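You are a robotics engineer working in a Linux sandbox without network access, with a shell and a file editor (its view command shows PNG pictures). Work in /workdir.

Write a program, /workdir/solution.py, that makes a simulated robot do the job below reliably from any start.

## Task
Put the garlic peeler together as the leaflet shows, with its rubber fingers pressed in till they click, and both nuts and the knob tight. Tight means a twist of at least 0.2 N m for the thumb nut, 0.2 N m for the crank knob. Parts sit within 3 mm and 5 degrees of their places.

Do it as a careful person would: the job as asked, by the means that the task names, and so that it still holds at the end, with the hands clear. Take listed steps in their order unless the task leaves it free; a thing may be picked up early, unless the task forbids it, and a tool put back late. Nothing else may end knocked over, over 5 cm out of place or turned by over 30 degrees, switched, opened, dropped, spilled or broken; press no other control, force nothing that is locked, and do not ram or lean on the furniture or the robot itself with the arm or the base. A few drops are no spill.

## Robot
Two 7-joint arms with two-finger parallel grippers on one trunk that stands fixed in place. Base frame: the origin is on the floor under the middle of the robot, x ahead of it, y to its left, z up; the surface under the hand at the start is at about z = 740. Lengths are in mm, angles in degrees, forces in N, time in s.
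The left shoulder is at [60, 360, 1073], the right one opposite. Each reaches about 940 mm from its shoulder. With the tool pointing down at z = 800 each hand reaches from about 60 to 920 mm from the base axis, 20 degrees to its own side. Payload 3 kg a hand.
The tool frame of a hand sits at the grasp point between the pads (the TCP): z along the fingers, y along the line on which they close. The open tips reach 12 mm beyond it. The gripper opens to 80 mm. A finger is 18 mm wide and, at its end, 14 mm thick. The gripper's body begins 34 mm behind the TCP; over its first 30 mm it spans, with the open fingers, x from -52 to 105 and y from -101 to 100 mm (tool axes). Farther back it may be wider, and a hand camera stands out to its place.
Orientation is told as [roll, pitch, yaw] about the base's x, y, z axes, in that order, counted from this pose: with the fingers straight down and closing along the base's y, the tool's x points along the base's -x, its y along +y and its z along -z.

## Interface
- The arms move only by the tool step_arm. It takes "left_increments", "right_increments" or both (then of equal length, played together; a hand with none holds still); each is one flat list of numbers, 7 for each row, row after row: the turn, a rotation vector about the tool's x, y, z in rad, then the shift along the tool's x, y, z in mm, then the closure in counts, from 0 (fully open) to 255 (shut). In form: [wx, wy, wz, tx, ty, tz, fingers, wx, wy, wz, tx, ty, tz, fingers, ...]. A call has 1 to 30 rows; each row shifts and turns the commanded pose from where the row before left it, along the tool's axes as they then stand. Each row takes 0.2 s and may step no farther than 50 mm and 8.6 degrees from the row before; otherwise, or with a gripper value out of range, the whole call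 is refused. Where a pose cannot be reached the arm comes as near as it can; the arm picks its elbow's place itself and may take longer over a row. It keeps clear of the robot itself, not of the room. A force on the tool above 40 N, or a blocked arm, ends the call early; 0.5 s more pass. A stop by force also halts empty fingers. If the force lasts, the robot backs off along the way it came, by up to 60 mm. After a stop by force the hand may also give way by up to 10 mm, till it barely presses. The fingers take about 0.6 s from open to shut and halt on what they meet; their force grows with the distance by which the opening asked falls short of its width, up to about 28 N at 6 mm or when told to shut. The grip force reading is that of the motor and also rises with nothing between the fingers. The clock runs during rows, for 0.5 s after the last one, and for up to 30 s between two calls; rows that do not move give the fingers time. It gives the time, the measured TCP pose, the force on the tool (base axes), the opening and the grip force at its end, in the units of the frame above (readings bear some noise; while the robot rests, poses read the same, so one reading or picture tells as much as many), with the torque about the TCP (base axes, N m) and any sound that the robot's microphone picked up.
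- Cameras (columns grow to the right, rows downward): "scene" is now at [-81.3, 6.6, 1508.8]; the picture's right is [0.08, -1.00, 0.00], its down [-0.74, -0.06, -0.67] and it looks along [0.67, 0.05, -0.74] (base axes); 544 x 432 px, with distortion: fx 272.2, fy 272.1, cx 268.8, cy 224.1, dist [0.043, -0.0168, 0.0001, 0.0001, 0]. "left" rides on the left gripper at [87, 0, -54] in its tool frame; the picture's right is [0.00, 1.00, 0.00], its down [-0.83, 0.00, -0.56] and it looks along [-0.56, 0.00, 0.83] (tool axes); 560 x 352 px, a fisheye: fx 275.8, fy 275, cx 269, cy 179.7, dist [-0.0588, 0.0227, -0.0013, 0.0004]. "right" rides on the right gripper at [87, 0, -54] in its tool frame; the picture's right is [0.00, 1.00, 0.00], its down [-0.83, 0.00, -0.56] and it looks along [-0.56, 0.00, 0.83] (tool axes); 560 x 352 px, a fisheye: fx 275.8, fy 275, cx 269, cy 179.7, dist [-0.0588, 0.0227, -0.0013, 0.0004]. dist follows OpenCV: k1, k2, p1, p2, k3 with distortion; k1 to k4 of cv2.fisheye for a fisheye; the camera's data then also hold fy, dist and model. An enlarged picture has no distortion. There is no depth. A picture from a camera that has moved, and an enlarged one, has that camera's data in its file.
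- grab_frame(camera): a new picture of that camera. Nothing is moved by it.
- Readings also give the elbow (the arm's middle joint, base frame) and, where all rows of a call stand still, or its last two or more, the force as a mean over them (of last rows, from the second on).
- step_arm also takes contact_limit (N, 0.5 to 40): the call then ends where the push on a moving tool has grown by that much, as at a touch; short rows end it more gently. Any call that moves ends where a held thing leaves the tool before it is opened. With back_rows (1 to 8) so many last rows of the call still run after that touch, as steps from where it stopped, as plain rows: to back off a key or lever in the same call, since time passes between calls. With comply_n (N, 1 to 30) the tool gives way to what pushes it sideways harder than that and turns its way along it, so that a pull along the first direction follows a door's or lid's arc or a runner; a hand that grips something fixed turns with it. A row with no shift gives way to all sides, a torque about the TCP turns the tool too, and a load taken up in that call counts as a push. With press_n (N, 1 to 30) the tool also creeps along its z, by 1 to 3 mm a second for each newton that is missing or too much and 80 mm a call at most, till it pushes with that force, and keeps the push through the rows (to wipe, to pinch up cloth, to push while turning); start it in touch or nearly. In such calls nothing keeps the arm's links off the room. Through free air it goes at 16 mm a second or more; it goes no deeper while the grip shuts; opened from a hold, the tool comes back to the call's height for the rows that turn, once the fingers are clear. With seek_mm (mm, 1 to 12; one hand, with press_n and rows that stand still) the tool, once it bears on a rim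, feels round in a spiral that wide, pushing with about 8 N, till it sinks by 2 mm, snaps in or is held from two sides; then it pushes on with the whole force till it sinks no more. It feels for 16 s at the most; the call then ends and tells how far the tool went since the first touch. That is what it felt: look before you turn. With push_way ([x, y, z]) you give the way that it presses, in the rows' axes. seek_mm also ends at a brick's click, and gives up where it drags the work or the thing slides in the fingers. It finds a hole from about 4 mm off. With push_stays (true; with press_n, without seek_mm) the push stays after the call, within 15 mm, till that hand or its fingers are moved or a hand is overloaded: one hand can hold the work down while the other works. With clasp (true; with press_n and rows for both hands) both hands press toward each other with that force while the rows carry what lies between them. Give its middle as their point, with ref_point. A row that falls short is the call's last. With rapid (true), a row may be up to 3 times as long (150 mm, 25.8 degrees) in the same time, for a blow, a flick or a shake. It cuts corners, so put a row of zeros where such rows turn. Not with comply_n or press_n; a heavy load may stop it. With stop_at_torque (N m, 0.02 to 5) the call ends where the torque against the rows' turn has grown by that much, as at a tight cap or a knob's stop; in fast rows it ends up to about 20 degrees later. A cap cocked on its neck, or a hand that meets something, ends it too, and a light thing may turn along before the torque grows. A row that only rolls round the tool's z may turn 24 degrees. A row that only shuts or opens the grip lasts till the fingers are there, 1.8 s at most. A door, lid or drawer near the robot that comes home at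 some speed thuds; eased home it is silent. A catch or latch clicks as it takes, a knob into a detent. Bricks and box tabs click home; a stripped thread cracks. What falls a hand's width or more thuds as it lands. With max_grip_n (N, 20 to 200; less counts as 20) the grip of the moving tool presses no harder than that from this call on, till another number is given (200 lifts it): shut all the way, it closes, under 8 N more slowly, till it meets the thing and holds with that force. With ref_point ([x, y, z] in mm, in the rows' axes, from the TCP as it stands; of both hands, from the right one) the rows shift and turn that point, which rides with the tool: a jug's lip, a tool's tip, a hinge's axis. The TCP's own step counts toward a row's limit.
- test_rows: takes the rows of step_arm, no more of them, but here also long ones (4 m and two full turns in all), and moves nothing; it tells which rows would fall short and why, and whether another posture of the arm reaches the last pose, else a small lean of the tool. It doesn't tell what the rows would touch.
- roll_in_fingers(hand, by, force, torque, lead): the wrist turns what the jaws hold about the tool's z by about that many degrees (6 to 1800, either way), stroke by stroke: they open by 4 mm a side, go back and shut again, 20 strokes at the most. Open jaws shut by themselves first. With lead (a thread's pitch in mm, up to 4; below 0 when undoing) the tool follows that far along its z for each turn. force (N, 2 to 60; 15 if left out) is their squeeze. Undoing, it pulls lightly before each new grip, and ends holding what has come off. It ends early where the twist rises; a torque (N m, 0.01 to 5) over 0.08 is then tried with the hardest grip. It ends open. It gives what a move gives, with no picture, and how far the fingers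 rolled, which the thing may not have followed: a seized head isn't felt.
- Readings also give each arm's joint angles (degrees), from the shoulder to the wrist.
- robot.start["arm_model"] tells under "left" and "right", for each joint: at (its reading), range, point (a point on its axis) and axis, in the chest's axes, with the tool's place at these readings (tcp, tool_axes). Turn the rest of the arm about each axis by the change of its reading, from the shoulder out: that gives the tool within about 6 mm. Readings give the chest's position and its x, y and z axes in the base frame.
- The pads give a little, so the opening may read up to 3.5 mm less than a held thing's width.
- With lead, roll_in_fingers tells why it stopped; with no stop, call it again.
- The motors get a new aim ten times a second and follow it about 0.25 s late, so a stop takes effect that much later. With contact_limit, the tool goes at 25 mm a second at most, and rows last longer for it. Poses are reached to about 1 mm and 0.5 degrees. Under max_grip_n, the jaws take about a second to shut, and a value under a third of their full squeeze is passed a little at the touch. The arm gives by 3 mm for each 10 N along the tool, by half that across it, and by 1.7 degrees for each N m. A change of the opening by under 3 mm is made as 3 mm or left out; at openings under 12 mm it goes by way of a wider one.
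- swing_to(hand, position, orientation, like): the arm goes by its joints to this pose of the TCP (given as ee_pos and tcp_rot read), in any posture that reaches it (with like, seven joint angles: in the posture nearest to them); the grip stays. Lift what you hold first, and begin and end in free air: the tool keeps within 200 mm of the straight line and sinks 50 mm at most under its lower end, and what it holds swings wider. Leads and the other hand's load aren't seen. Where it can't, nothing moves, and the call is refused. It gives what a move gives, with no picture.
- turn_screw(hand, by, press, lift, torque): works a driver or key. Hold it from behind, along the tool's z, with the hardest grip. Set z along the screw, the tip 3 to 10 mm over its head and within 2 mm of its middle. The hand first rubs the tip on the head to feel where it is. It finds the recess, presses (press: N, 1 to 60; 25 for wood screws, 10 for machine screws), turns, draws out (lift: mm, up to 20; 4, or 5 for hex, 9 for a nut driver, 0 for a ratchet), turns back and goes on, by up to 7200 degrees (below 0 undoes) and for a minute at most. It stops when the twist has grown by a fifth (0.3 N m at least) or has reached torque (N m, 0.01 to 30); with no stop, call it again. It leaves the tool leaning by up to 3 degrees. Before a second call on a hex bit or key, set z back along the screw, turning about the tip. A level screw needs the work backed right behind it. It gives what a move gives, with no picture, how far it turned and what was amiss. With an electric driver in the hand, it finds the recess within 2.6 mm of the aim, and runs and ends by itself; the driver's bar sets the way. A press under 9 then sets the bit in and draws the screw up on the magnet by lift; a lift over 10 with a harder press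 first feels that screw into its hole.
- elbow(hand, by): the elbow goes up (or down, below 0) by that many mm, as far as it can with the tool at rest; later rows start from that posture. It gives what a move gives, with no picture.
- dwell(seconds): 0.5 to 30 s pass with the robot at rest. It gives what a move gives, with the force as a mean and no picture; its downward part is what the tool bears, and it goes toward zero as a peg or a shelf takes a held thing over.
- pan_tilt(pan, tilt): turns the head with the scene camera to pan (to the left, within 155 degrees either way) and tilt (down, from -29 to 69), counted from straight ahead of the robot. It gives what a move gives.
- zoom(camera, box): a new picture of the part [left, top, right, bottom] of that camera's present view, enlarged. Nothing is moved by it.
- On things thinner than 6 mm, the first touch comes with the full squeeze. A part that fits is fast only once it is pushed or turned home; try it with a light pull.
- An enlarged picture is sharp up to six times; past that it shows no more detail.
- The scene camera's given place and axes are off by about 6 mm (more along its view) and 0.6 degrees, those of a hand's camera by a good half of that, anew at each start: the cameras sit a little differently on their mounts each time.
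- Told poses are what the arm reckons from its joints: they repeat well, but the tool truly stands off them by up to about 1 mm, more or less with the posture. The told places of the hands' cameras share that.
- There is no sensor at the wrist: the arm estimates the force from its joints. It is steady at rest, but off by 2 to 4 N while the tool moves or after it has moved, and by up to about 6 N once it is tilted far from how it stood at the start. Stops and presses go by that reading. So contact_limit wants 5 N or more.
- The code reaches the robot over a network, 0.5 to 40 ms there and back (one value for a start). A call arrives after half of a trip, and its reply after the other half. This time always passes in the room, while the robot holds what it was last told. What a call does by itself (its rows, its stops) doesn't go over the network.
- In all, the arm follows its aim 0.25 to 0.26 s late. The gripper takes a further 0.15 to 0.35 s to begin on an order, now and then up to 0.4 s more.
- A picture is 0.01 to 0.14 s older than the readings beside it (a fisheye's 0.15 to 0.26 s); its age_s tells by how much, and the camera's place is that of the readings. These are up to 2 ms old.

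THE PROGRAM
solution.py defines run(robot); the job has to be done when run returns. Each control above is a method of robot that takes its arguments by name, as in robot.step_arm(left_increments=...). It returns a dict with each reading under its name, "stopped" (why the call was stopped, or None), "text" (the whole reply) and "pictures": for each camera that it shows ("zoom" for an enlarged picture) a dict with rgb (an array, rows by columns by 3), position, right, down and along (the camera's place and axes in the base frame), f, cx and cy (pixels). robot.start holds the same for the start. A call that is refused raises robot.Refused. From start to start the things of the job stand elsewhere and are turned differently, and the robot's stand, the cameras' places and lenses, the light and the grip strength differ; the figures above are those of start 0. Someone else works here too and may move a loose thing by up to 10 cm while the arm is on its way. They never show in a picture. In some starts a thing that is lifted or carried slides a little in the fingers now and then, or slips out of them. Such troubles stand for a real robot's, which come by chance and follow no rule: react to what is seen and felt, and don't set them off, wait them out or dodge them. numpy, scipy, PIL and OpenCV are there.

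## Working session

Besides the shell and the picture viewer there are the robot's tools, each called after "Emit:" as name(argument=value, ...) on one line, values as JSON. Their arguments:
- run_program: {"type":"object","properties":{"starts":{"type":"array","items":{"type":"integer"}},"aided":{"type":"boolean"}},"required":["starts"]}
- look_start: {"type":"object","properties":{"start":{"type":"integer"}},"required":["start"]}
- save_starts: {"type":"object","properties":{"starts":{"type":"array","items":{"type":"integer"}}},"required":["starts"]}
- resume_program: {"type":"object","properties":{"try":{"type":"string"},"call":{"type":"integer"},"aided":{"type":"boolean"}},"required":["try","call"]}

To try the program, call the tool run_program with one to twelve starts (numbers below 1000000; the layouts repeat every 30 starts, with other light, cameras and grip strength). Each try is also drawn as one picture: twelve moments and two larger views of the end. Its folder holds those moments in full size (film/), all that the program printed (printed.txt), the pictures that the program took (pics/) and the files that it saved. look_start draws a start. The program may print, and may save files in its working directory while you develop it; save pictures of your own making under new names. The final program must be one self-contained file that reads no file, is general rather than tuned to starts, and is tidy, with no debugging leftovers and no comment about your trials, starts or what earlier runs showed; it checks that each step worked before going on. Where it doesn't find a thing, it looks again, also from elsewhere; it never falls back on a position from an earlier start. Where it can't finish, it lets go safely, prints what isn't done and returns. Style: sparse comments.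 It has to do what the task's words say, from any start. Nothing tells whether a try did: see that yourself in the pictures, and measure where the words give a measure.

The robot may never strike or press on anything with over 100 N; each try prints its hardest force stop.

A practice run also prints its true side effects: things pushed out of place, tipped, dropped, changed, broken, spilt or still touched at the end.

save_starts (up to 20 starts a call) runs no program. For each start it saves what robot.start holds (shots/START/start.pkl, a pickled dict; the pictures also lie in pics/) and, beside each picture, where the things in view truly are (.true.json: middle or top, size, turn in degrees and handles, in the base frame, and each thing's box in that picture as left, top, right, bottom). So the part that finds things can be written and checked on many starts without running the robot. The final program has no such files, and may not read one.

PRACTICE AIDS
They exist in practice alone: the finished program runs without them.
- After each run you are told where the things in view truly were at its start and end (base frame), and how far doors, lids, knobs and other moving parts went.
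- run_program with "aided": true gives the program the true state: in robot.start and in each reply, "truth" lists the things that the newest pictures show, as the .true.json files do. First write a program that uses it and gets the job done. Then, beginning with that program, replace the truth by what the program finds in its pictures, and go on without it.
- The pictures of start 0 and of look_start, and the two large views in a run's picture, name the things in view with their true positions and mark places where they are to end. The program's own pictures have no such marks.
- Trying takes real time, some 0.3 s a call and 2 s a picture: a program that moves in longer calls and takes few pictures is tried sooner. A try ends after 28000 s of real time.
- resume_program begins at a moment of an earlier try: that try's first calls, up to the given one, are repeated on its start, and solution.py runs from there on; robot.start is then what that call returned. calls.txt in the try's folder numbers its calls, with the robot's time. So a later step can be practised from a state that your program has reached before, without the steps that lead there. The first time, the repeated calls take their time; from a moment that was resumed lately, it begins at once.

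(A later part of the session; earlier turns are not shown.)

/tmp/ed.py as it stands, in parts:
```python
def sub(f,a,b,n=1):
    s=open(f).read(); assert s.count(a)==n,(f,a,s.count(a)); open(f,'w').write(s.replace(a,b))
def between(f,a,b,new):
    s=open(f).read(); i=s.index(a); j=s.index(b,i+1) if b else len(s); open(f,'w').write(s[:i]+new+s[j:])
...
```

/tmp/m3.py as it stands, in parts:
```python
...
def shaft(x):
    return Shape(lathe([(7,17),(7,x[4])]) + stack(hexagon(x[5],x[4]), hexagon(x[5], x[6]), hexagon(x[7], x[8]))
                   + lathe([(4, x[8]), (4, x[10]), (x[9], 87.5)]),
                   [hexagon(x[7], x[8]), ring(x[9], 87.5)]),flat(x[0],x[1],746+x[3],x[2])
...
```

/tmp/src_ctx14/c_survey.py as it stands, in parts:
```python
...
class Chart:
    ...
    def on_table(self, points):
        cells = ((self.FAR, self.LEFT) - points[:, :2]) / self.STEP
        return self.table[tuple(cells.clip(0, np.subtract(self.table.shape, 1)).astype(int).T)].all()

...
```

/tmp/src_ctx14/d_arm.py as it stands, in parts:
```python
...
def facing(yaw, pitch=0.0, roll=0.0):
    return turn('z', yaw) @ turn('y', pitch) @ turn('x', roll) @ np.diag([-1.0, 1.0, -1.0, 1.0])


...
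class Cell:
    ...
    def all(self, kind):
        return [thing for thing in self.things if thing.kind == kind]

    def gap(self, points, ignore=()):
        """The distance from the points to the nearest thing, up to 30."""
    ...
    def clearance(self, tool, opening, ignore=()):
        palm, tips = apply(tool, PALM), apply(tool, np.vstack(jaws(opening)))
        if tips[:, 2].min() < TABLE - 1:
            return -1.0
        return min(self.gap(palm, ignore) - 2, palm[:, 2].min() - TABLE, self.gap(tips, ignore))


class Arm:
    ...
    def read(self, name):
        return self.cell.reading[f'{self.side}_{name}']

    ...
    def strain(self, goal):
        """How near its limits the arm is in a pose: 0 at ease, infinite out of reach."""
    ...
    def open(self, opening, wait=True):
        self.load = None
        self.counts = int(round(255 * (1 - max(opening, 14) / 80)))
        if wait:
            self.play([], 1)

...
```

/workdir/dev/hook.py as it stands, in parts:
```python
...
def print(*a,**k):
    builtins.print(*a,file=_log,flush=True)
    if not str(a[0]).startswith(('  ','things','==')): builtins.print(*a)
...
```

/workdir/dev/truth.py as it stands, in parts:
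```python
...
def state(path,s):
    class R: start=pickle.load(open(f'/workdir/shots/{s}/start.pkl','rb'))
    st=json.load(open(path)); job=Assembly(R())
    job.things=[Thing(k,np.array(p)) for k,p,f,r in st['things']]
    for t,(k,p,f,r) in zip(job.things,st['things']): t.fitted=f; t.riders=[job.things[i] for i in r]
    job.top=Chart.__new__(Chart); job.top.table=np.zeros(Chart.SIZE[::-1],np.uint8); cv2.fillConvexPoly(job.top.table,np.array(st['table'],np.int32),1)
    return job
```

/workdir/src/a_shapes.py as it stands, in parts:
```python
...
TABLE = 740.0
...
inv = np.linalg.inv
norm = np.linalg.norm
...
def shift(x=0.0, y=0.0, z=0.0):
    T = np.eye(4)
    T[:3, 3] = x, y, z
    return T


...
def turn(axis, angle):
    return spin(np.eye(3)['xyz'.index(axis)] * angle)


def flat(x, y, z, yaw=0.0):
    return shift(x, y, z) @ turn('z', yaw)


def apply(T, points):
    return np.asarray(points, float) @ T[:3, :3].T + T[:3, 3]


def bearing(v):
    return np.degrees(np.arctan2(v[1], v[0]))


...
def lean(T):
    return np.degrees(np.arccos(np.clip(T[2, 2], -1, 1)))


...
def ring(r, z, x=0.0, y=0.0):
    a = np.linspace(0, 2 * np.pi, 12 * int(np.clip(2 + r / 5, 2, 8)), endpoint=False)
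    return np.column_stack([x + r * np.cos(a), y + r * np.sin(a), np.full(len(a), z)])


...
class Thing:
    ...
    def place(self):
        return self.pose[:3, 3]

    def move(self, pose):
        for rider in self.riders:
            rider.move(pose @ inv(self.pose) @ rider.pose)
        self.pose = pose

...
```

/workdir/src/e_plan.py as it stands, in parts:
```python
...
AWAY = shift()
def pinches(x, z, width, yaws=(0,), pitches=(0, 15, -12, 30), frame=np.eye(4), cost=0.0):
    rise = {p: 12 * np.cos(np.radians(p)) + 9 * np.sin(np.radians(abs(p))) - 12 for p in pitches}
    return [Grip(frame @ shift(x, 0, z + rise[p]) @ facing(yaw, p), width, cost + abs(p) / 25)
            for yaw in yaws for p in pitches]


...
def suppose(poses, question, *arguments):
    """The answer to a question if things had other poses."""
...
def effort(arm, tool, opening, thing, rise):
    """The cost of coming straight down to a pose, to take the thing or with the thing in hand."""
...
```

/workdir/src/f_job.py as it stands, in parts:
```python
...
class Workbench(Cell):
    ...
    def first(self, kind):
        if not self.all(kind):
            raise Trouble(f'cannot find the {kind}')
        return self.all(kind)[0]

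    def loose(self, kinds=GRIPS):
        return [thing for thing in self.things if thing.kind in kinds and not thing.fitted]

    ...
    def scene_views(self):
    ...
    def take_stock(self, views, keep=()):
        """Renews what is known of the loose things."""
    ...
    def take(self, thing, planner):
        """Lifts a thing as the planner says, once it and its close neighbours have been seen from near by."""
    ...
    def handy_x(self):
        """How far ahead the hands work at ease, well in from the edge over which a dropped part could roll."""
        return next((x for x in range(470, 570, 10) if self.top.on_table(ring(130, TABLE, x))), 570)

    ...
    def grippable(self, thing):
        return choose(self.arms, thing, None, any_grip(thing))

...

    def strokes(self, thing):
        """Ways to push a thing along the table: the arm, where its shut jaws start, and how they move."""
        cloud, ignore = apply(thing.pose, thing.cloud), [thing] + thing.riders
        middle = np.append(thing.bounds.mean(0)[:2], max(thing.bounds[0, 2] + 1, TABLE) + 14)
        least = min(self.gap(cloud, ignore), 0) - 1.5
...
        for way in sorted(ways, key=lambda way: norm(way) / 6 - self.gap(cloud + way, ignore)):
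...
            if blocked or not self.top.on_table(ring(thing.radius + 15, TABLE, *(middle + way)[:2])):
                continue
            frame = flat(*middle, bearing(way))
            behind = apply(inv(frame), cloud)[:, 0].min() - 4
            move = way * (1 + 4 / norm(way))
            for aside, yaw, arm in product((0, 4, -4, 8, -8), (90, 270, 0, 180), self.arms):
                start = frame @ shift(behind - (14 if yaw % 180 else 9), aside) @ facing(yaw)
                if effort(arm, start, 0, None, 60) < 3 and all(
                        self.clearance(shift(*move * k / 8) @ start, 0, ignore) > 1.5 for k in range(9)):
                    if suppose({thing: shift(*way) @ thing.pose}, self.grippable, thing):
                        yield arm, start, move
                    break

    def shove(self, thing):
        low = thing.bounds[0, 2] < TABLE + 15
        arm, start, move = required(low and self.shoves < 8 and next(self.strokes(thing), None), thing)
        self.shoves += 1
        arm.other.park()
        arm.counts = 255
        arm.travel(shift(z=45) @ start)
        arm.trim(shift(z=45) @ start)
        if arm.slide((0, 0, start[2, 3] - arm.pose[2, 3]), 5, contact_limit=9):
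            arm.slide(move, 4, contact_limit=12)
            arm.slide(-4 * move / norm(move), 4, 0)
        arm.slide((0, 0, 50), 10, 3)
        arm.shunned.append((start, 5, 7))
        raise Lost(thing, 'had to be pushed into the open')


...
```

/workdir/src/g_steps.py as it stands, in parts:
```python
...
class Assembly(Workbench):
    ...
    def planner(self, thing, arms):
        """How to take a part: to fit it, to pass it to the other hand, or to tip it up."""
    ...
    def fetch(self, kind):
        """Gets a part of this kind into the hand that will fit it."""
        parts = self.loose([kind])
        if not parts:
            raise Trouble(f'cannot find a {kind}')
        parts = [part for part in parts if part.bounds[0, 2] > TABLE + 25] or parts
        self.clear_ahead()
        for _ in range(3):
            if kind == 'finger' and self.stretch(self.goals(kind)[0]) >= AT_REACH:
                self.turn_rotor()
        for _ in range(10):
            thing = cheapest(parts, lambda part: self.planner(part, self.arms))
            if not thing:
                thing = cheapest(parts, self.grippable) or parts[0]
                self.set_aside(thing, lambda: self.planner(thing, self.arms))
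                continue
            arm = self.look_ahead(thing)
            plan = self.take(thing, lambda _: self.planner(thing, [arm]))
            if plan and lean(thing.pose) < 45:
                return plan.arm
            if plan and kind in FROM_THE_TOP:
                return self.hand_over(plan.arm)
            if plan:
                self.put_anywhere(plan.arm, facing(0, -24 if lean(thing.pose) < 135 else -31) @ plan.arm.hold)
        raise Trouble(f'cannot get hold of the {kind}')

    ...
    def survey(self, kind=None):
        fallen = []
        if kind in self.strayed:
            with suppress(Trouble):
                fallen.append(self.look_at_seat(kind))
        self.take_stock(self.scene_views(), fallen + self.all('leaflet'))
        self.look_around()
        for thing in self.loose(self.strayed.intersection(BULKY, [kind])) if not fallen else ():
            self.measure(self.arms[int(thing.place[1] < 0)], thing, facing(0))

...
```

```bash
cd /workdir; awk '/== step 7/,/== step 8/' runs/047_start28/log.txt | grep -v "examine\|elbow\|#" | cut -c1-170 | sed 's/  */ /g' | awk '{if($0~/things/) print substr($0,1,60); else print}' | sed -n 1,75p | grep -v "spot finger 0.[0-6]"; cat > /tmp/t.py <<'E'
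exec(open('/workdir/dev/truth.py').read())
job=state('/workdir/runs/047_start28/state07.json',28)
f=job.loose(['finger'])[0]; b=job.first('block')
f.pose=shift(*(np.array([291.5,-219.3,748.7])-f.place))@f.pose; b.move(flat(340.1,-184.1,740,-90))
U=inv(b.pose)@f.pose; print(apply(U,[(0,0,0),(0,0,40)]), job.gap(apply(f.pose,f.cloud),[f]), job.grippable(f), [ (t.kind,t.place.round()) for t in job.loose()])
print(job.handy_x(), [x for x in range(200,400,5) if job.top.on_table(np.array([[x,-240,740.]]))][0])
t0=time.time(); print(next(job.strokes(f),None),time.time()-t0)
t0=time.time(); print(suppose({job.first('shaft'):AWAY},lambda:next(job.strokes(f),None)),time.time()-t0)
E
timeout 100 python /tmp/t.py
```

```text
== step 7 finger call 408 t 807 real 859
 [93] r spot finger share 0.97 d[ 0.3 -0.9 0.5] r[-0. 0. -0.5] -> [ 291.5 -219.3 748.7] yaw -102.9 lean 92.2
 [94] r spot finger share 0.51 d[ 0.5 -1.9 -0.3] r[ 0. -0. 1.1] -> [ 283.3 -259.4 747.9] yaw 78.7 lean 92.2
 !! Stuck('cannot reach the finger') required:1631 < shove:1610 < make_room:1585 < g:2185 < set_aside:1557 < g:2185 < fetch:1787 < fit:1995
Trouble: cannot reach the finger
 [95] l spot finger share 0.13 d[-10.9 8.1 0.3] r[-0.4 1. 0. ] -> [494.3 39. 767.3] yaw 82.1 lean 1.0
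 [96] l spot finger share 0.15 d[-2.3 14.6 -0.1] r[-0.2 0.5 -0. ] -> [489.1 48.4 768.9] yaw 82.1 lean 7.8
 [97] l spot finger share 0.19 d[-4.8 10.6 -0.5] r[ 1.6 -1.6 -0. ] -> [492.7 45.4 765. ] yaw 82.3 lean 6.6
 [98] l spot finger share 0.15 d[-6.9 11.5 0. ] r[-0.1 0.1 -0. ] -> [491.5 43.5 768. ] yaw 82.1 lean 8.1
 [99] l spot finger share 0.24 d[-4. 11.4 -0. ] r[-0.9 -1.3 0. ] -> [492. 46.3 766.4] yaw 82.1 lean 9.4
 [100] l spot finger share 0.14 d[-9.2 9.4 0.1] r[ 0.2 -2. -0. ] -> [493.2 40.8 773.1] yaw 82.1 lean 2.0
 [101] l spot finger share 0.13 d[-9.9 10.7 0.8] r[ 0.6 -1.5 -0. ] -> [492. 40.3 775.2] yaw 81.8 lean 8.7
 [102] l spot finger share 0.14 d[-2.6 12.6 -0.1] r[ 0.2 0.2 -0. ] -> [491.1 47.8 771.1] yaw 82.0 lean 7.8
 [103] l spot finger share 0.19 d[-6.6 12.1 -0. ] r[-0.4 0.4 -0. ] -> [490.8 43.9 773.9] yaw 82.1 lean 8.5
 [104] l spot finger share 0.21 d[-4.9 11.5 -1.6] r[-0.7 -0.9 0. ] -> [491.7 45.7 770.8] yaw 82.1 lean 8.9
 [105] l spot finger share 0.19 d[-9.1 9.3 0. ] r[-1.9 -5. 0. ] -> [493.3 40.9 779. ] yaw 82.1 lean 5.3
 [106] l spot finger share 0.14 d[-10.4 10.6 -0.2] r[-0.2 -0.1 0. ] -> [491.9 39.8 780.2] yaw 82.0 lean 7.8
 [107] l spot finger share 0.21 d[-9.6 8.8 -0.3] r[ 1.9 -0.3 0. ] -> [493.8 40.4 777.5] yaw 82.1 lean 6.1
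 [108] l spot finger share 0.16 d[-6.4 12.8 -0.1] r[-0.5 0.7 0. ] -> [490.2 44.2 779.8] yaw 82.1 lean 8.7
 [109] l spot finger share 0.16 d[-6.3 11.2 -0.7] r[ 0.1 -0.7 0. ] -> [491.8 44.1 777.4] yaw 82.1 lean 8.7
 > things [('leaflet', [715, -47]), ('bar', [450, -330]), ('
 [110] r spot block share 1.00 d[ 0.5 -1.2 -0.5] r[0. 0. 0.2] -> [ 339.9 -184.1 739.6] yaw -89.9 lean 0.0
 [111] r spot finger share 0.95 d[ 0.5 -0.9 0.3] r[ 0. 0. -0.6] -> [ 291.8 -219.3 748.5] yaw -102.8 lean 92.2
 [112] r spot finger share 0.42 d[ 1.3 -0.6 -0.1] r[-0. 0. -9.8] -> [ 280.6 -257. 748.1] yaw 68.0 lean 92.2
 [113] l spot shaft share 0.92 d[ 0.7 -1.4 1. ] r[-0. 0. -0.5] -> [ 340.6 -247.4 745.9] yaw -90.5 lean 0.0
 [114] l spot shaft share 0.92 d[-0.3 0. -0. ] r[ 0. 0. -0.] -> [ 340.3 -247.4 745.8] yaw -150.5 lean 0.0
 both 0.83 d[-0. -0.1 -0.3] -> [ 340.2 -247.5 745.6] yaw -150.3 lean 0.0
 > grasp shaft [ 340. -247. 746.] w13.2/14.0 cost 0.0 gap 28.0
 TRUTH {'name': 'drive shaft', 'centre': [421.0, -90.0, 824.0], 'yaw': -60.0, 'tilt': 0, 'foot_top_z': [780.0, 868.0]}
 > lower left [ 0. -0.4 -0.2] tilt 0.3 F[0.9, -0.3, 5.6]
 TRUTH {'name': 'drive shaft', 'centre': [420.0, -90.0, 784.0], 'yaw': -60.0, 'tilt': 0, 'foot_top_z': [740.0, 828.0]}
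 > put down at [420. -90. 740.]
 > set aside shaft [420. -90. 740.]
 > made room for finger [ 292. -219. 748.]
 > set aside finger [ 292. -219. 748.]
 [115] r spot finger share 0.97 d[ 0. -0.4 0.2] r[ 0. -0. -0.3] -> [ 291.9 -219.8 748.7] yaw -103.2 lean 92.2
 > set aside finger [ 292. -220. 749.]
 !! Stuck('cannot reach the finger') required:1631 < shove:1610 < make_room:1585 < g:2185 < set_aside:1557 < g:2185 < fetch:1787 < fit:1995
Trouble: cannot reach the finger
 [116] l spot finger share 0.12 d[-10.8 8.6 0.6] r[ 0.5 1.2 -0. ] -> [493.8 39.1 767.6] yaw 82.1 lean 1.3
 [117] l spot finger share 0.12 d[-10.6 10. 0.2] r[-0.2 0.5 0. ] -> [492.5 39.6 768.6] yaw 82.1 lean 7.8
 [118] l spot finger share 0.20 d[-4.7 11.1 -0.7] r[ 2.1 -1.8 -0. ] -> [492.3 45.5 764.7] yaw 82.3 lean 6.2
 [119] l spot finger share 0.15 d[-6.7 12. 0. ] r[ 0.3 0.1 -0. ] -> [491. 43.8 767.9] yaw 82.1 lean 8.1
 [120] l spot finger share 0.23 d[-3.6 11.9 0.2] r[-0.4 -1.7 -0. ] -> [491.4 46.8 766.7] yaw 82.1 lean 9.7
 [121] l spot finger share 0.14 d[-9.1 9.9 0.4] r[ 0.6 -1.8 -0. ] -> [492.7 41. 773.4] yaw 82.0 lean 1.9
 [122] l spot finger share 0.13 d[-9.6 11.1 0.8] r[ 0.7 -1.6 -0. ] -> [491.6 40.7 775.3] yaw 81.8 lean 8.8
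 [123] l spot finger share 0.16 d[-3.9 11.9 0.1] r[ 2.5 -2.6 -0. ] -> [491.5 46.5 771.4] yaw 82.4 lean 6.1
 [124] l spot finger share 0.15 d[-5.3 13.1 -0.3] r[-0.3 0.8 -0. ] -> [490.1 45.2 773.4] yaw 82.1 lean 8.8
 [125] l spot finger share 0.21 d[-4.7 11.9 -0.7] r[-0.5 -0.7 0. ] -> [491.3 45.9 771.6] yaw 82.1 lean 8.7
 [126] l spot finger share 0.15 d[-9.8 9.8 -0.2] r[-0. -0.6 -0. ] -> [492.7 40.3 778.8] yaw 82.1 lean 0.6
 [127] l spot finger share 0.14 d[-10.2 11. -0.1] r[-0.1 -0.1 0. ] -> [491.6 40.1 780.4] yaw 82.0 lean 7.9
 [128] l spot finger share 0.21 d[-9.5 9.1 -0. ] r[ 2. -0. 0.] -> [493.5 40.5 777.7] yaw 82.1 lean 6.0
 [129] l spot finger share 0.16 d[-6.2 13.1 0. ] r[-0. 0.1 0. ] -> [489.9 44.4 779.9] yaw 82.1 lean 8.1
 [130] l spot finger share 0.17 d[-4.6 12.4 -0.5] r[-0. -1.2 -0. ] -> [490.8 45.9 777.9] yaw 82.1 lean 9.2
 > things [('leaflet', [715, -47]), ('bar', [450, -330]), ('
 [131] r spot block share 1.00 d[ 0.8 -1.2 -0.4] r[ 0. -0. 0.1] -> [ 340.1 -184.1 739.7] yaw -90.0 lean 0.0
 [132] r spot finger share 0.99 d[ 0.4 -1. 0.4] r[-0. 0. -0.4] -> [ 291.4 -219.5 748.6] yaw -102.8 lean 92.2
 [133] r spot finger share 0.44 d[ 0.1 -0.2 -0.2] r[0. 0. 3.6] -> [ 283.7 -257.9 747.9] yaw 81.2 lean 92.2
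 [134] l spot shaft share 0.10 d[10.7 0.7 -0.2] r[ -0. -0. -15.1] -> [ 350.8 -245.4 744.8] yaw -105.1 lean 0.0
 !! Lost('the shaft is not where it was') spot:1378 < measure:1418 < take:1433 < set_aside:1565 < g:2185 < make_room:1584 < g:2185 < set_aside:1557 < g:2185 < fetch:1787
Trouble: the shaft is not where it was
 [135] l spot finger share 0.13 d[-10.8 8.3 0.4] r[ 0.5 0.7 -0. ] -> [494.1 39.1 767.4] yaw 82.1 lean 0.8
 [136] l spot finger share 0.15 d[-2.7 14.4 -0.3] r[-0.7 0.8 -0. ] -> [489.2 48. 768.7] yaw 82.2 lean 7.3
 [137] l spot finger share 0.19 d[-3.5 12. 0.1] r[ 0.8 -1.2 -0. ] -> [491.4 46.9 765.5] yaw 82.2 lean 7.3
 [138] l spot finger share 0.16 d[-6.6 11.6 -0.3] r[-0.5 -0.4 -0. ] -> [491.4 43.8 767.6] yaw 82.1 lean 7.6
 [139] l spot finger share 0.24 d[-3.8 11.4 -0.3] r[-1.3 -1.7 0. ] -> [491.9 46.6 766.2] yaw 82.1 lean 9.8
 [140] l spot finger share 0.14 d[-9.5 9.6 0.9] r[ 0.9 -1.8 -0. ] -> [493. 40.6 773.9] yaw 82.0 lean 2.1
 [141] l spot finger share 0.14 d[-9.8 10.8 0.7] r[ 0.4 -1.9 -0. ] -> [491.9 40.5 775.2] yaw 81.8 lean 8.6
 [142] l spot finger share 0.21 d[-8.5 9.1 -0.2] r[ 1.7 -1.7 -0. ] -> [493.7 41.5 771.6] yaw 82.3 lean 6.5
 [143] l spot finger share 0.16 d[-6.5 12.2 -0.2] r[-0.9 -0. -0. ] -> [490.8 43.9 773.7] yaw 82.1 lean 8.0
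 [144] l spot finger share 0.21 d[-4.7 11.6 -1. ] r[-1. -1.5 0. ] -> [491.6 45.8 771.3] yaw 82.1 lean 9.6
 [145] l spot finger share 0.20 d[-0.3 15.5 0.3] r[ 0.8 1.2 -0. ] -> [488.3 50.6 779.3] yaw 82.1 lean 1.5
 [146] l spot finger share 0.13 d[-10.4 10.8 -0.3] r[ 0. -0.3 -0. ] -> [491.7 39.9 780.3] yaw 82.0 lean 8.0
 [147] l spot finger share 0.20 d[-9.6 8.9 -0.3] r[ 1.3 -0.5 0. ] -> [493.7 40.4 777.5] yaw 82.1 lean 6.7
 [148] l spot finger share 0.16 d[-4.6 13.5 -1.1] r[-1.9 1. -0. ] -> [489.7 45.9 778.5] yaw 82.0 lean 9.2
[[ 35.2 -48.6   8.7]
 [ 74.2 -57.2   7.2]] 2.9921081302310313 None [('bar', array([ 450., -329.,  741.])), ('shaft', array([ 340., -246.,  745.])), ('drum', array([ 563., -272.,  740.])), ('finger', array([ 292., -219.,  749.])), ('knob', array([ 436., -162.,  740.])), ('bush', array([336., 187., 740.])), ('nut', array([ 502., -101.,  740.])), ('nut', array([323.,  66., 740.])), ('crank', array([313., 388., 740.]))]
470 220
None 1.5815691947937012
None 1.9682188034057617
```

```bash
cd /workdir; cat >> /tmp/t.py <<'E'
thing=f; self=job
cloud, ignore = apply(thing.pose, thing.cloud), [thing]
middle = np.append(thing.bounds.mean(0)[:2], max(thing.bounds[0, 2] + 1, TABLE) + 14); print(middle)
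for h in (-80,-90,-100,-110,90,100):
  for L in (25,45,80):
    way=turn('z',h)[:3,0]*L; frame=flat(*middle,h); behind = apply(inv(frame), cloud)[:, 0].min() - 4
    best=min((effort(arm,frame @ shift(behind - (14 if yaw % 180 else 9), aside) @ facing(yaw),0,None,60),aside,yaw,arm.side) for aside, yaw, arm in product((0, 4, -4, 8, -8), (90, 270, 0, 180), self.arms))
    g=suppose({thing: shift(*way) @ thing.pose}, self.grippable, thing)
    print(h,L,round(min(self.gap(cloud + way * k / 12, ignore) for k in range(1,13)),1),self.top.on_table(ring(thing.radius + 15, TABLE, *(middle + way)[:2])),best,g and round(g.cost,1))
E
sed -i 's/^t0=time.*//' /tmp/t.py; timeout 100 python /tmp/t.py | tail -19; awk '/== step 7/,/== step 8/' runs/047_start28/log.txt | grep "^  > \(grasp\|made\|set\|put\)\|!!" | cut -c1-110 | tail -12
```

```text
[ 286.3 -239.2  754. ]
-80 25 -1.3 True (np.float64(inf), -8, 0, 'left') None
-80 45 -4.2 True (np.float64(inf), -8, 0, 'left') None
-80 80 -4.0 True (np.float64(inf), -8, 0, 'left') 5.8
-90 25 3.0 True (inf, -8, 0, 'left') None
-90 45 3.0 True (inf, -8, 0, 'left') None
-90 80 3.0 True (inf, -8, 0, 'left') None
-100 25 3.4 True (inf, -8, 0, 'left') None
-100 45 3.6 True (inf, -8, 0, 'left') None
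-100 80 4.1 False (inf, -8, 0, 'left') None
-110 25 3.7 True (inf, -8, 0, 'left') None
-110 45 4.3 False (inf, -8, 0, 'left') None
-110 80 5.3 False (inf, -8, 0, 'left') None
90 25 3.0 True (inf, -8, 0, 'left') None
90 45 3.0 True (inf, -8, 0, 'left') None
90 80 3.0 True (inf, -8, 0, 'left') 3.5
100 25 3.4 True (inf, -8, 0, 'left') None
100 45 3.6 True (inf, -8, 0, 'left') None
100 80 4.1 False (inf, -8, 0, 'left') 2.3
  > grasp shaft [ 340. -247.  746.] w13.2/14.0 cost 0.0 gap 28.0
  > put down at [420. -90. 740.]
  > set aside shaft [420. -90. 740.]
  > made room for finger [ 292. -219.  748.]
  > set aside finger [ 292. -219.  748.]
  > set aside finger [ 292. -220.  749.]
  !! Stuck('cannot reach the finger') required:1631 < shove:1610 < make_room:1585 < g:2185 < set_aside:1557 < 
  !! Lost('the shaft is not where it was') spot:1378 < measure:1418 < take:1433 < set_aside:1565 < g:2185 < ma
  > grasp finger [ 292. -220.  748.] w37.2/40.0 cost 3.0 gap 1.1
  > put down at [ 450. -110.  749.]
  > set aside finger [ 452. -111.  749.]
  > grasp finger [ 449. -110.  748.] w13.2/14.0 cost 0.0 gap 10.1
```

```bash
cd /workdir; sed -i 's/^thing=f; self=job/thing=f; self=job; job.first("shaft").pose=flat(420,-90,740,0)/; s/for h in (-80,-90,-100,-110,90,100)/for h in (-90,-100,100)/' /tmp/t.py; cat >> /tmp/t.py <<'E'
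frame=flat(*middle,-90); behind = apply(inv(frame), cloud)[:, 0].min() - 4
for aside in (0,-4,-8):
  for yaw in (90,270,0,180):
    T=frame @ shift(behind - (14 if yaw % 180 else 9), aside) @ facing(yaw); print(aside,yaw,T[:3,3],round(job.clearance(T,0),1),[round(a.strain(T),1) for a in job.arms])
E
timeout 100 python /tmp/t.py | tail -22
```

```text
[ 286.3 -239.2  754. ]
-90 25 3.0 True (np.float64(inf), -8, 0, 'left') 5.3
-90 45 3.0 True (np.float64(inf), -8, 0, 'left') 4.0
-90 80 3.0 True (np.float64(inf), -8, 0, 'left') 3.7
-100 25 3.4 True (inf, -8, 0, 'left') 4.6
-100 45 3.6 True (inf, -8, 0, 'left') 4.0
-100 80 4.1 False (inf, -8, 0, 'left') 3.6
100 25 3.4 True (inf, -8, 0, 'left') 4.5
100 45 3.6 True (inf, -8, 0, 'left') 3.9
100 80 4.1 False (inf, -8, 0, 'left') 2.3
0 90 [ 286.3 -200.4  754. ] 4.0 [inf, inf]
0 270 [ 286.3 -200.4  754. ] 4.0 [inf, inf]
0 0 [ 286.3 -205.4  754. ] -0.2 [inf, inf]
0 180 [ 286.3 -205.4  754. ] -0.2 [inf, inf]
-4 90 [ 282.3 -200.4  754. ] 4.0 [inf, inf]
-4 270 [ 282.3 -200.4  754. ] 4.0 [inf, inf]
-4 0 [ 282.3 -205.4  754. ] 3.8 [inf, inf]
-4 180 [ 282.3 -205.4  754. ] 3.8 [inf, inf]
-8 90 [ 278.3 -200.4  754. ] 4.0 [inf, inf]
-8 270 [ 278.3 -200.4  754. ] 4.0 [inf, inf]
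-8 0 [ 278.3 -205.4  754. ] 4.2 [inf, inf]
-8 180 [ 278.3 -205.4  754. ] 4.2 [inf, inf]
```

```bash
cd /workdir; python - <<'E'
exec(open('/tmp/ed.py').read())
between(F,"            frame = flat(*middle, bearing(way))","    def shove(self",'''            frame = flat(*middle, bearing(way))
            behind = apply(inv(frame), cloud)[:, 0].min() - 18
            move = way * (1 + 6 / norm(way))
            starts = [grip.tool for aside in (0, 4, -4, 8, -8) for grip in
                      pinches(behind, 0, 0, (90, 270, 0, 180), (0, 15, -15, 30, -30), frame @ shift(y=aside))]
            for start, arm in product(starts, self.arms):
                path = [shift(*move * k / 12) @ start for k in range(13)]
                if (all(self.clearance(T, 0, ignore) > 1.5 for T in path) and arm.strain(path[-1]) < 2.5
                        and effort(arm, start, 0, None, 60) < 3.5):
                    if suppose({thing: shift(*way) @ thing.pose}, self.grippable, thing):
                        return arm, start, move
                    break

''')
sub(F,'''    def strokes(self, thing):
        """Ways to push a thing along the table: the arm, where its shut jaws start, and how they move."""''','''    def stroke(self, thing):
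        """A way to push a thing to where it can be gripped: the arm, where its shut jaws start, and their move."""''')
sub(F,"self.shoves < 8 and next(self.strokes(thing), None), thing)","self.shoves < 8 and self.stroke(thing), thing)")
sub(F,"""            for start, arm in product(starts, self.arms):
                path = [shift(*move * k / 12) @ start for k in range(13)]
                if (all(self.clearance(T, 0, ignore) > 1.5 for T in path) and arm.strain(path[-1]) < 2.5
                        and effort(arm, start, 0, None, 60) < 3.5):
                    if suppose({thing: shift(*way) @ thing.pose}, self.grippable, thing):
                        return arm, start, move
                    break
""","""            clear = (start for start in starts
                     if all(self.clearance(shift(*move * k / 12) @ start, 0, ignore) > 1.5 for k in range(13)))
            found = next(((arm, start, move) for start in clear for arm in self.arms
                          if arm.strain(shift(*move) @ start) < 2.5 and effort(arm, start, 0, None, 60) < 3.5), None)
            if found and suppose({thing: shift(*way) @ thing.pose}, self.grippable, thing):
                return found
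""")
sub(G,"""            plan = self.take(thing, lambda _: self.planner(thing, [arm]))
""","""            plan = self.planner(thing, [arm]) and self.take(thing, lambda _: self.planner(thing, [arm]))
""")
sub(G,"""        self.take_stock(self.scene_views(), fallen + self.all('leaflet'))
""","""        standing = [shaft for shaft in self.all('shaft') if shaft.place[2] < TABLE + 2.5 and lean(shaft.pose) < 5
                    and 'shaft' not in self.strayed]
        self.take_stock(self.scene_views(), fallen + standing + self.all('leaflet'))
""")
E
grep -n "def belongings" -A12 src/c_survey.py; cat > /tmp/t2.py <<'E'
exec(open('/workdir/dev/truth.py').read())
job=state('/workdir/runs/047_start28/state07.json',28)
f=job.loose(['finger'])[0]; b=job.first('block')
f.pose=shift(*(np.array([291.5,-219.3,748.7])-f.place))@f.pose; b.move(flat(340.1,-184.1,740,-90))
for k in range(2):
    t0=time.time(); s=job.stroke(f); print(s and (s[0].side,s[1][:3,3],s[1][:3,2].round(2).tolist(),s[2]),time.time()-t0)
    job.first("shaft").pose=flat(420,-90,740,0)
E
(timeout 200 python dev/mock.py 22:3:1 8:3:2 > /tmp/m1.txt 2>&1 &); timeout 100 python /tmp/t2.py; timeout 150 python dev/mock.py 28:3:2 | cut -c1-260; cut -c1-260 /tmp/m1.txt; grep -n -B2 TROUBLE /tmp/bg1.txt /tmp/bg2.txt | grep -v "TROUBLE\|HIT\|REACH" | cut -c1-60
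```

```text
182:def belongings(thing):
183-    """What stands with a thing as it is laid out."""
184-    if thing.kind == 'block':
185-        return [Thing('shaft', thing.pose @ flat(SHAFT_HOLE, 0, 5.3))]
186-    if thing.kind == 'bar' and not thing.fitted:
187-        return [Thing('rails', thing.pose @ shift(z=-12))]
188-    return []
None 4.105609178543091
('right', array([ 286.3, -200.4,  756.9]), [-0.5, 0.0, -0.87], array([ -0., -86.,   0.])) 1.0245213508605957
28 54s calls 237 zooms 60 t 527 ba:r PUT pa:l ro:r fi:l fi:l fi:l fi:r PUT fi:r fi:r PUT fi:r
     TROUBLE cannot reach the finger required < shove < make_room < set_aside < fetch < fit[('leaflet', [714.0, -48.0, 740.0]), ('bar', [390.0, 180.0, 740.0]), ('block', [338.0, -182.0, 740.0]), ('shaft', [338.0, -244.0, 745.0]), ('drum', [562.0, -274.0, 740.0
22 53s calls 230 zooms 59 t 526 ba:r PUT pa:l ro:r fi:r fi:l fi:l fi:l fi:r PUT fi:r
     TROUBLE cannot reach the finger required < shove < make_room < set_aside < fetch < fit[('leaflet', [743.0, 110.0, 740.0]), ('bar', [420.0, 180.0, 740.0]), ('block', [400.0, -236.0, 740.0]), ('shaft', [395.0, -298.0, 745.0]), ('drum', [573.0, -195.0, 740.0
/tmp/bg1.txt-2-21 102s calls 525 zooms 145 t 1213 ba:r PUT p
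/tmp/bg1.txt-3-22 70s calls 243 zooms 74 t 569 ba:r PUT pa:l
--
/tmp/bg1.txt-25-21 56s calls 213 zooms 52 t 499 ba:r PUT pa:
--
/tmp/bg1.txt-37-28 70s calls 237 zooms 60 t 527 ba:r PUT pa:
--
/tmp/bg2.txt-3-7 245s calls 266 zooms 77 t 627 ba:l PUT pa:l
/tmp/bg2.txt-6-8 88s calls 255 zooms 76 t 582 ba:r PUT pa:l 
--
/tmp/bg2.txt-9-10 83s calls 255 zooms 75 t 592 ba:l PUT pa:l
--
/tmp/bg2.txt-26-8 50s calls 245 zooms 61 t 558 ba:r PUT pa:l
--
/tmp/bg2.txt-37-17 3s calls 11 zooms 4 t 30 
```

```bash
cd /workdir; ls; wc -l src/*.py; grep -n "def make_room" -A 60 src/f_job.py
```

```text
dev
mont.py
pics
runs
shots
solution.py
src
start0
v
  309 src/a_shapes.py
  224 src/b_vision.py
  188 src/c_survey.py
  338 src/d_arm.py
  158 src/e_plan.py
  416 src/f_job.py
  470 src/g_steps.py
 2103 total
355:    def make_room(self, thing):
356-        """Moves a neighbour that keeps the hands from a thing, or else pushes the thing into the open."""
357-        arm = self.arms[int(thing.place[1] < 0)]
358-        arm.other.park()
359-        self.measure_near(arm, apply(thing.pose, thing.cloud), 15, facing(0))
360-        if self.grippable(thing):
361-            return
362-        neighbours = sorted(self.loose(), key=lambda other: other.distance(thing.place[None])[0])[1:6]
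363-        neighbours.sort(key=lambda other: other.kind == 'shaft')
364-        for other, *rest in chain(combinations(neighbours, 1), combinations(neighbours, 2)):
365-            away = dict.fromkeys(rest, AWAY)
366-            if suppose(away | {other: AWAY}, self.grippable, thing) and self.grippable(other):
367-                return self.set_aside(other, lambda: suppose(away, self.grippable, thing) and self.grippable(other))
368-        self.shove(thing)
369-
370-    def stroke(self, thing):
371-        """A way to push a thing to where it can be gripped: the arm, where its shut jaws start, and their move."""
372-        cloud, ignore = apply(thing.pose, thing.cloud), [thing] + thing.riders
373-        middle = np.append(thing.bounds.mean(0)[:2], max(thing.bounds[0, 2] + 1, TABLE) + 14)
374-        least = min(self.gap(cloud, ignore), 0) - 1.5
375-        ways = [turn('z', heading)[:3, 0] * length for heading in range(0, 360, 10) for length in (25, 45, 80, 130)]
376-        for way in sorted(ways, key=lambda way: norm(way) / 6 - self.gap(cloud + way, ignore)):
377-            blocked = any(self.gap(cloud + way * k / 12, ignore) < least for k in range(1, 13))
378-            if blocked or not self.top.on_table(ring(thing.radius + 15, TABLE, *(middle + way)[:2])):
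379-                continue
380-            frame = flat(*middle, bearing(way))
381-            behind = apply(inv(frame), cloud)[:, 0].min() - 18
382-            move = way * (1 + 6 / norm(way))
383-            starts = [grip.tool for aside in (0, 4, -4, 8, -8) for grip in
384-                      pinches(behind, 0, 0, (90, 270, 0, 180), (0, 15, -15, 30, -30), frame @ shift(y=aside))]
385-            clear = (start for start in starts
386-                     if all(self.clearance(shift(*move * k / 12) @ start, 0, ignore) > 1.5 for k in range(13)))
387-            found = next(((arm, start, move) for start in clear for arm in self.arms
388-                          if arm.strain(shift(*move) @ start) < 2.5 and effort(arm, start, 0, None, 60) < 3.5), None)
389-            if found and suppose({thing: shift(*way) @ thing.pose}, self.grippable, thing):
390-                return found
391-
392-    def shove(self, thing):
393-        low = thing.bounds[0, 2] < TABLE + 15
394-        arm, start, move = required(low and self.shoves < 8 and self.stroke(thing), thing)
395-        self.shoves += 1
396-        arm.other.park()
397-        arm.counts = 255
398-        arm.travel(shift(z=45) @ start)
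399-        arm.trim(shift(z=45) @ start)
400-        if arm.slide((0, 0, start[2, 3] - arm.pose[2, 3]), 5, contact_limit=9):
401-            arm.slide(move, 4, contact_limit=12)
402-            arm.slide(-4 * move / norm(move), 4, 0)
403-        arm.slide((0, 0, 50), 10, 3)
404-        arm.shunned.append((start, 5, 7))
405-        raise Lost(thing, 'had to be pushed into the open')
406-
407-
408-def cheapest(things, planner):
409-    plans = [(planner(thing), thing) for thing in things]
410-    return min((pair for pair in plans if pair[0]), key=lambda pair: pair[0].cost, default=(None, None))[1]
411-
412-
413-def required(plan, thing):
414-    if not plan:
415-        raise Stuck(f'cannot reach the {thing.kind}')
```

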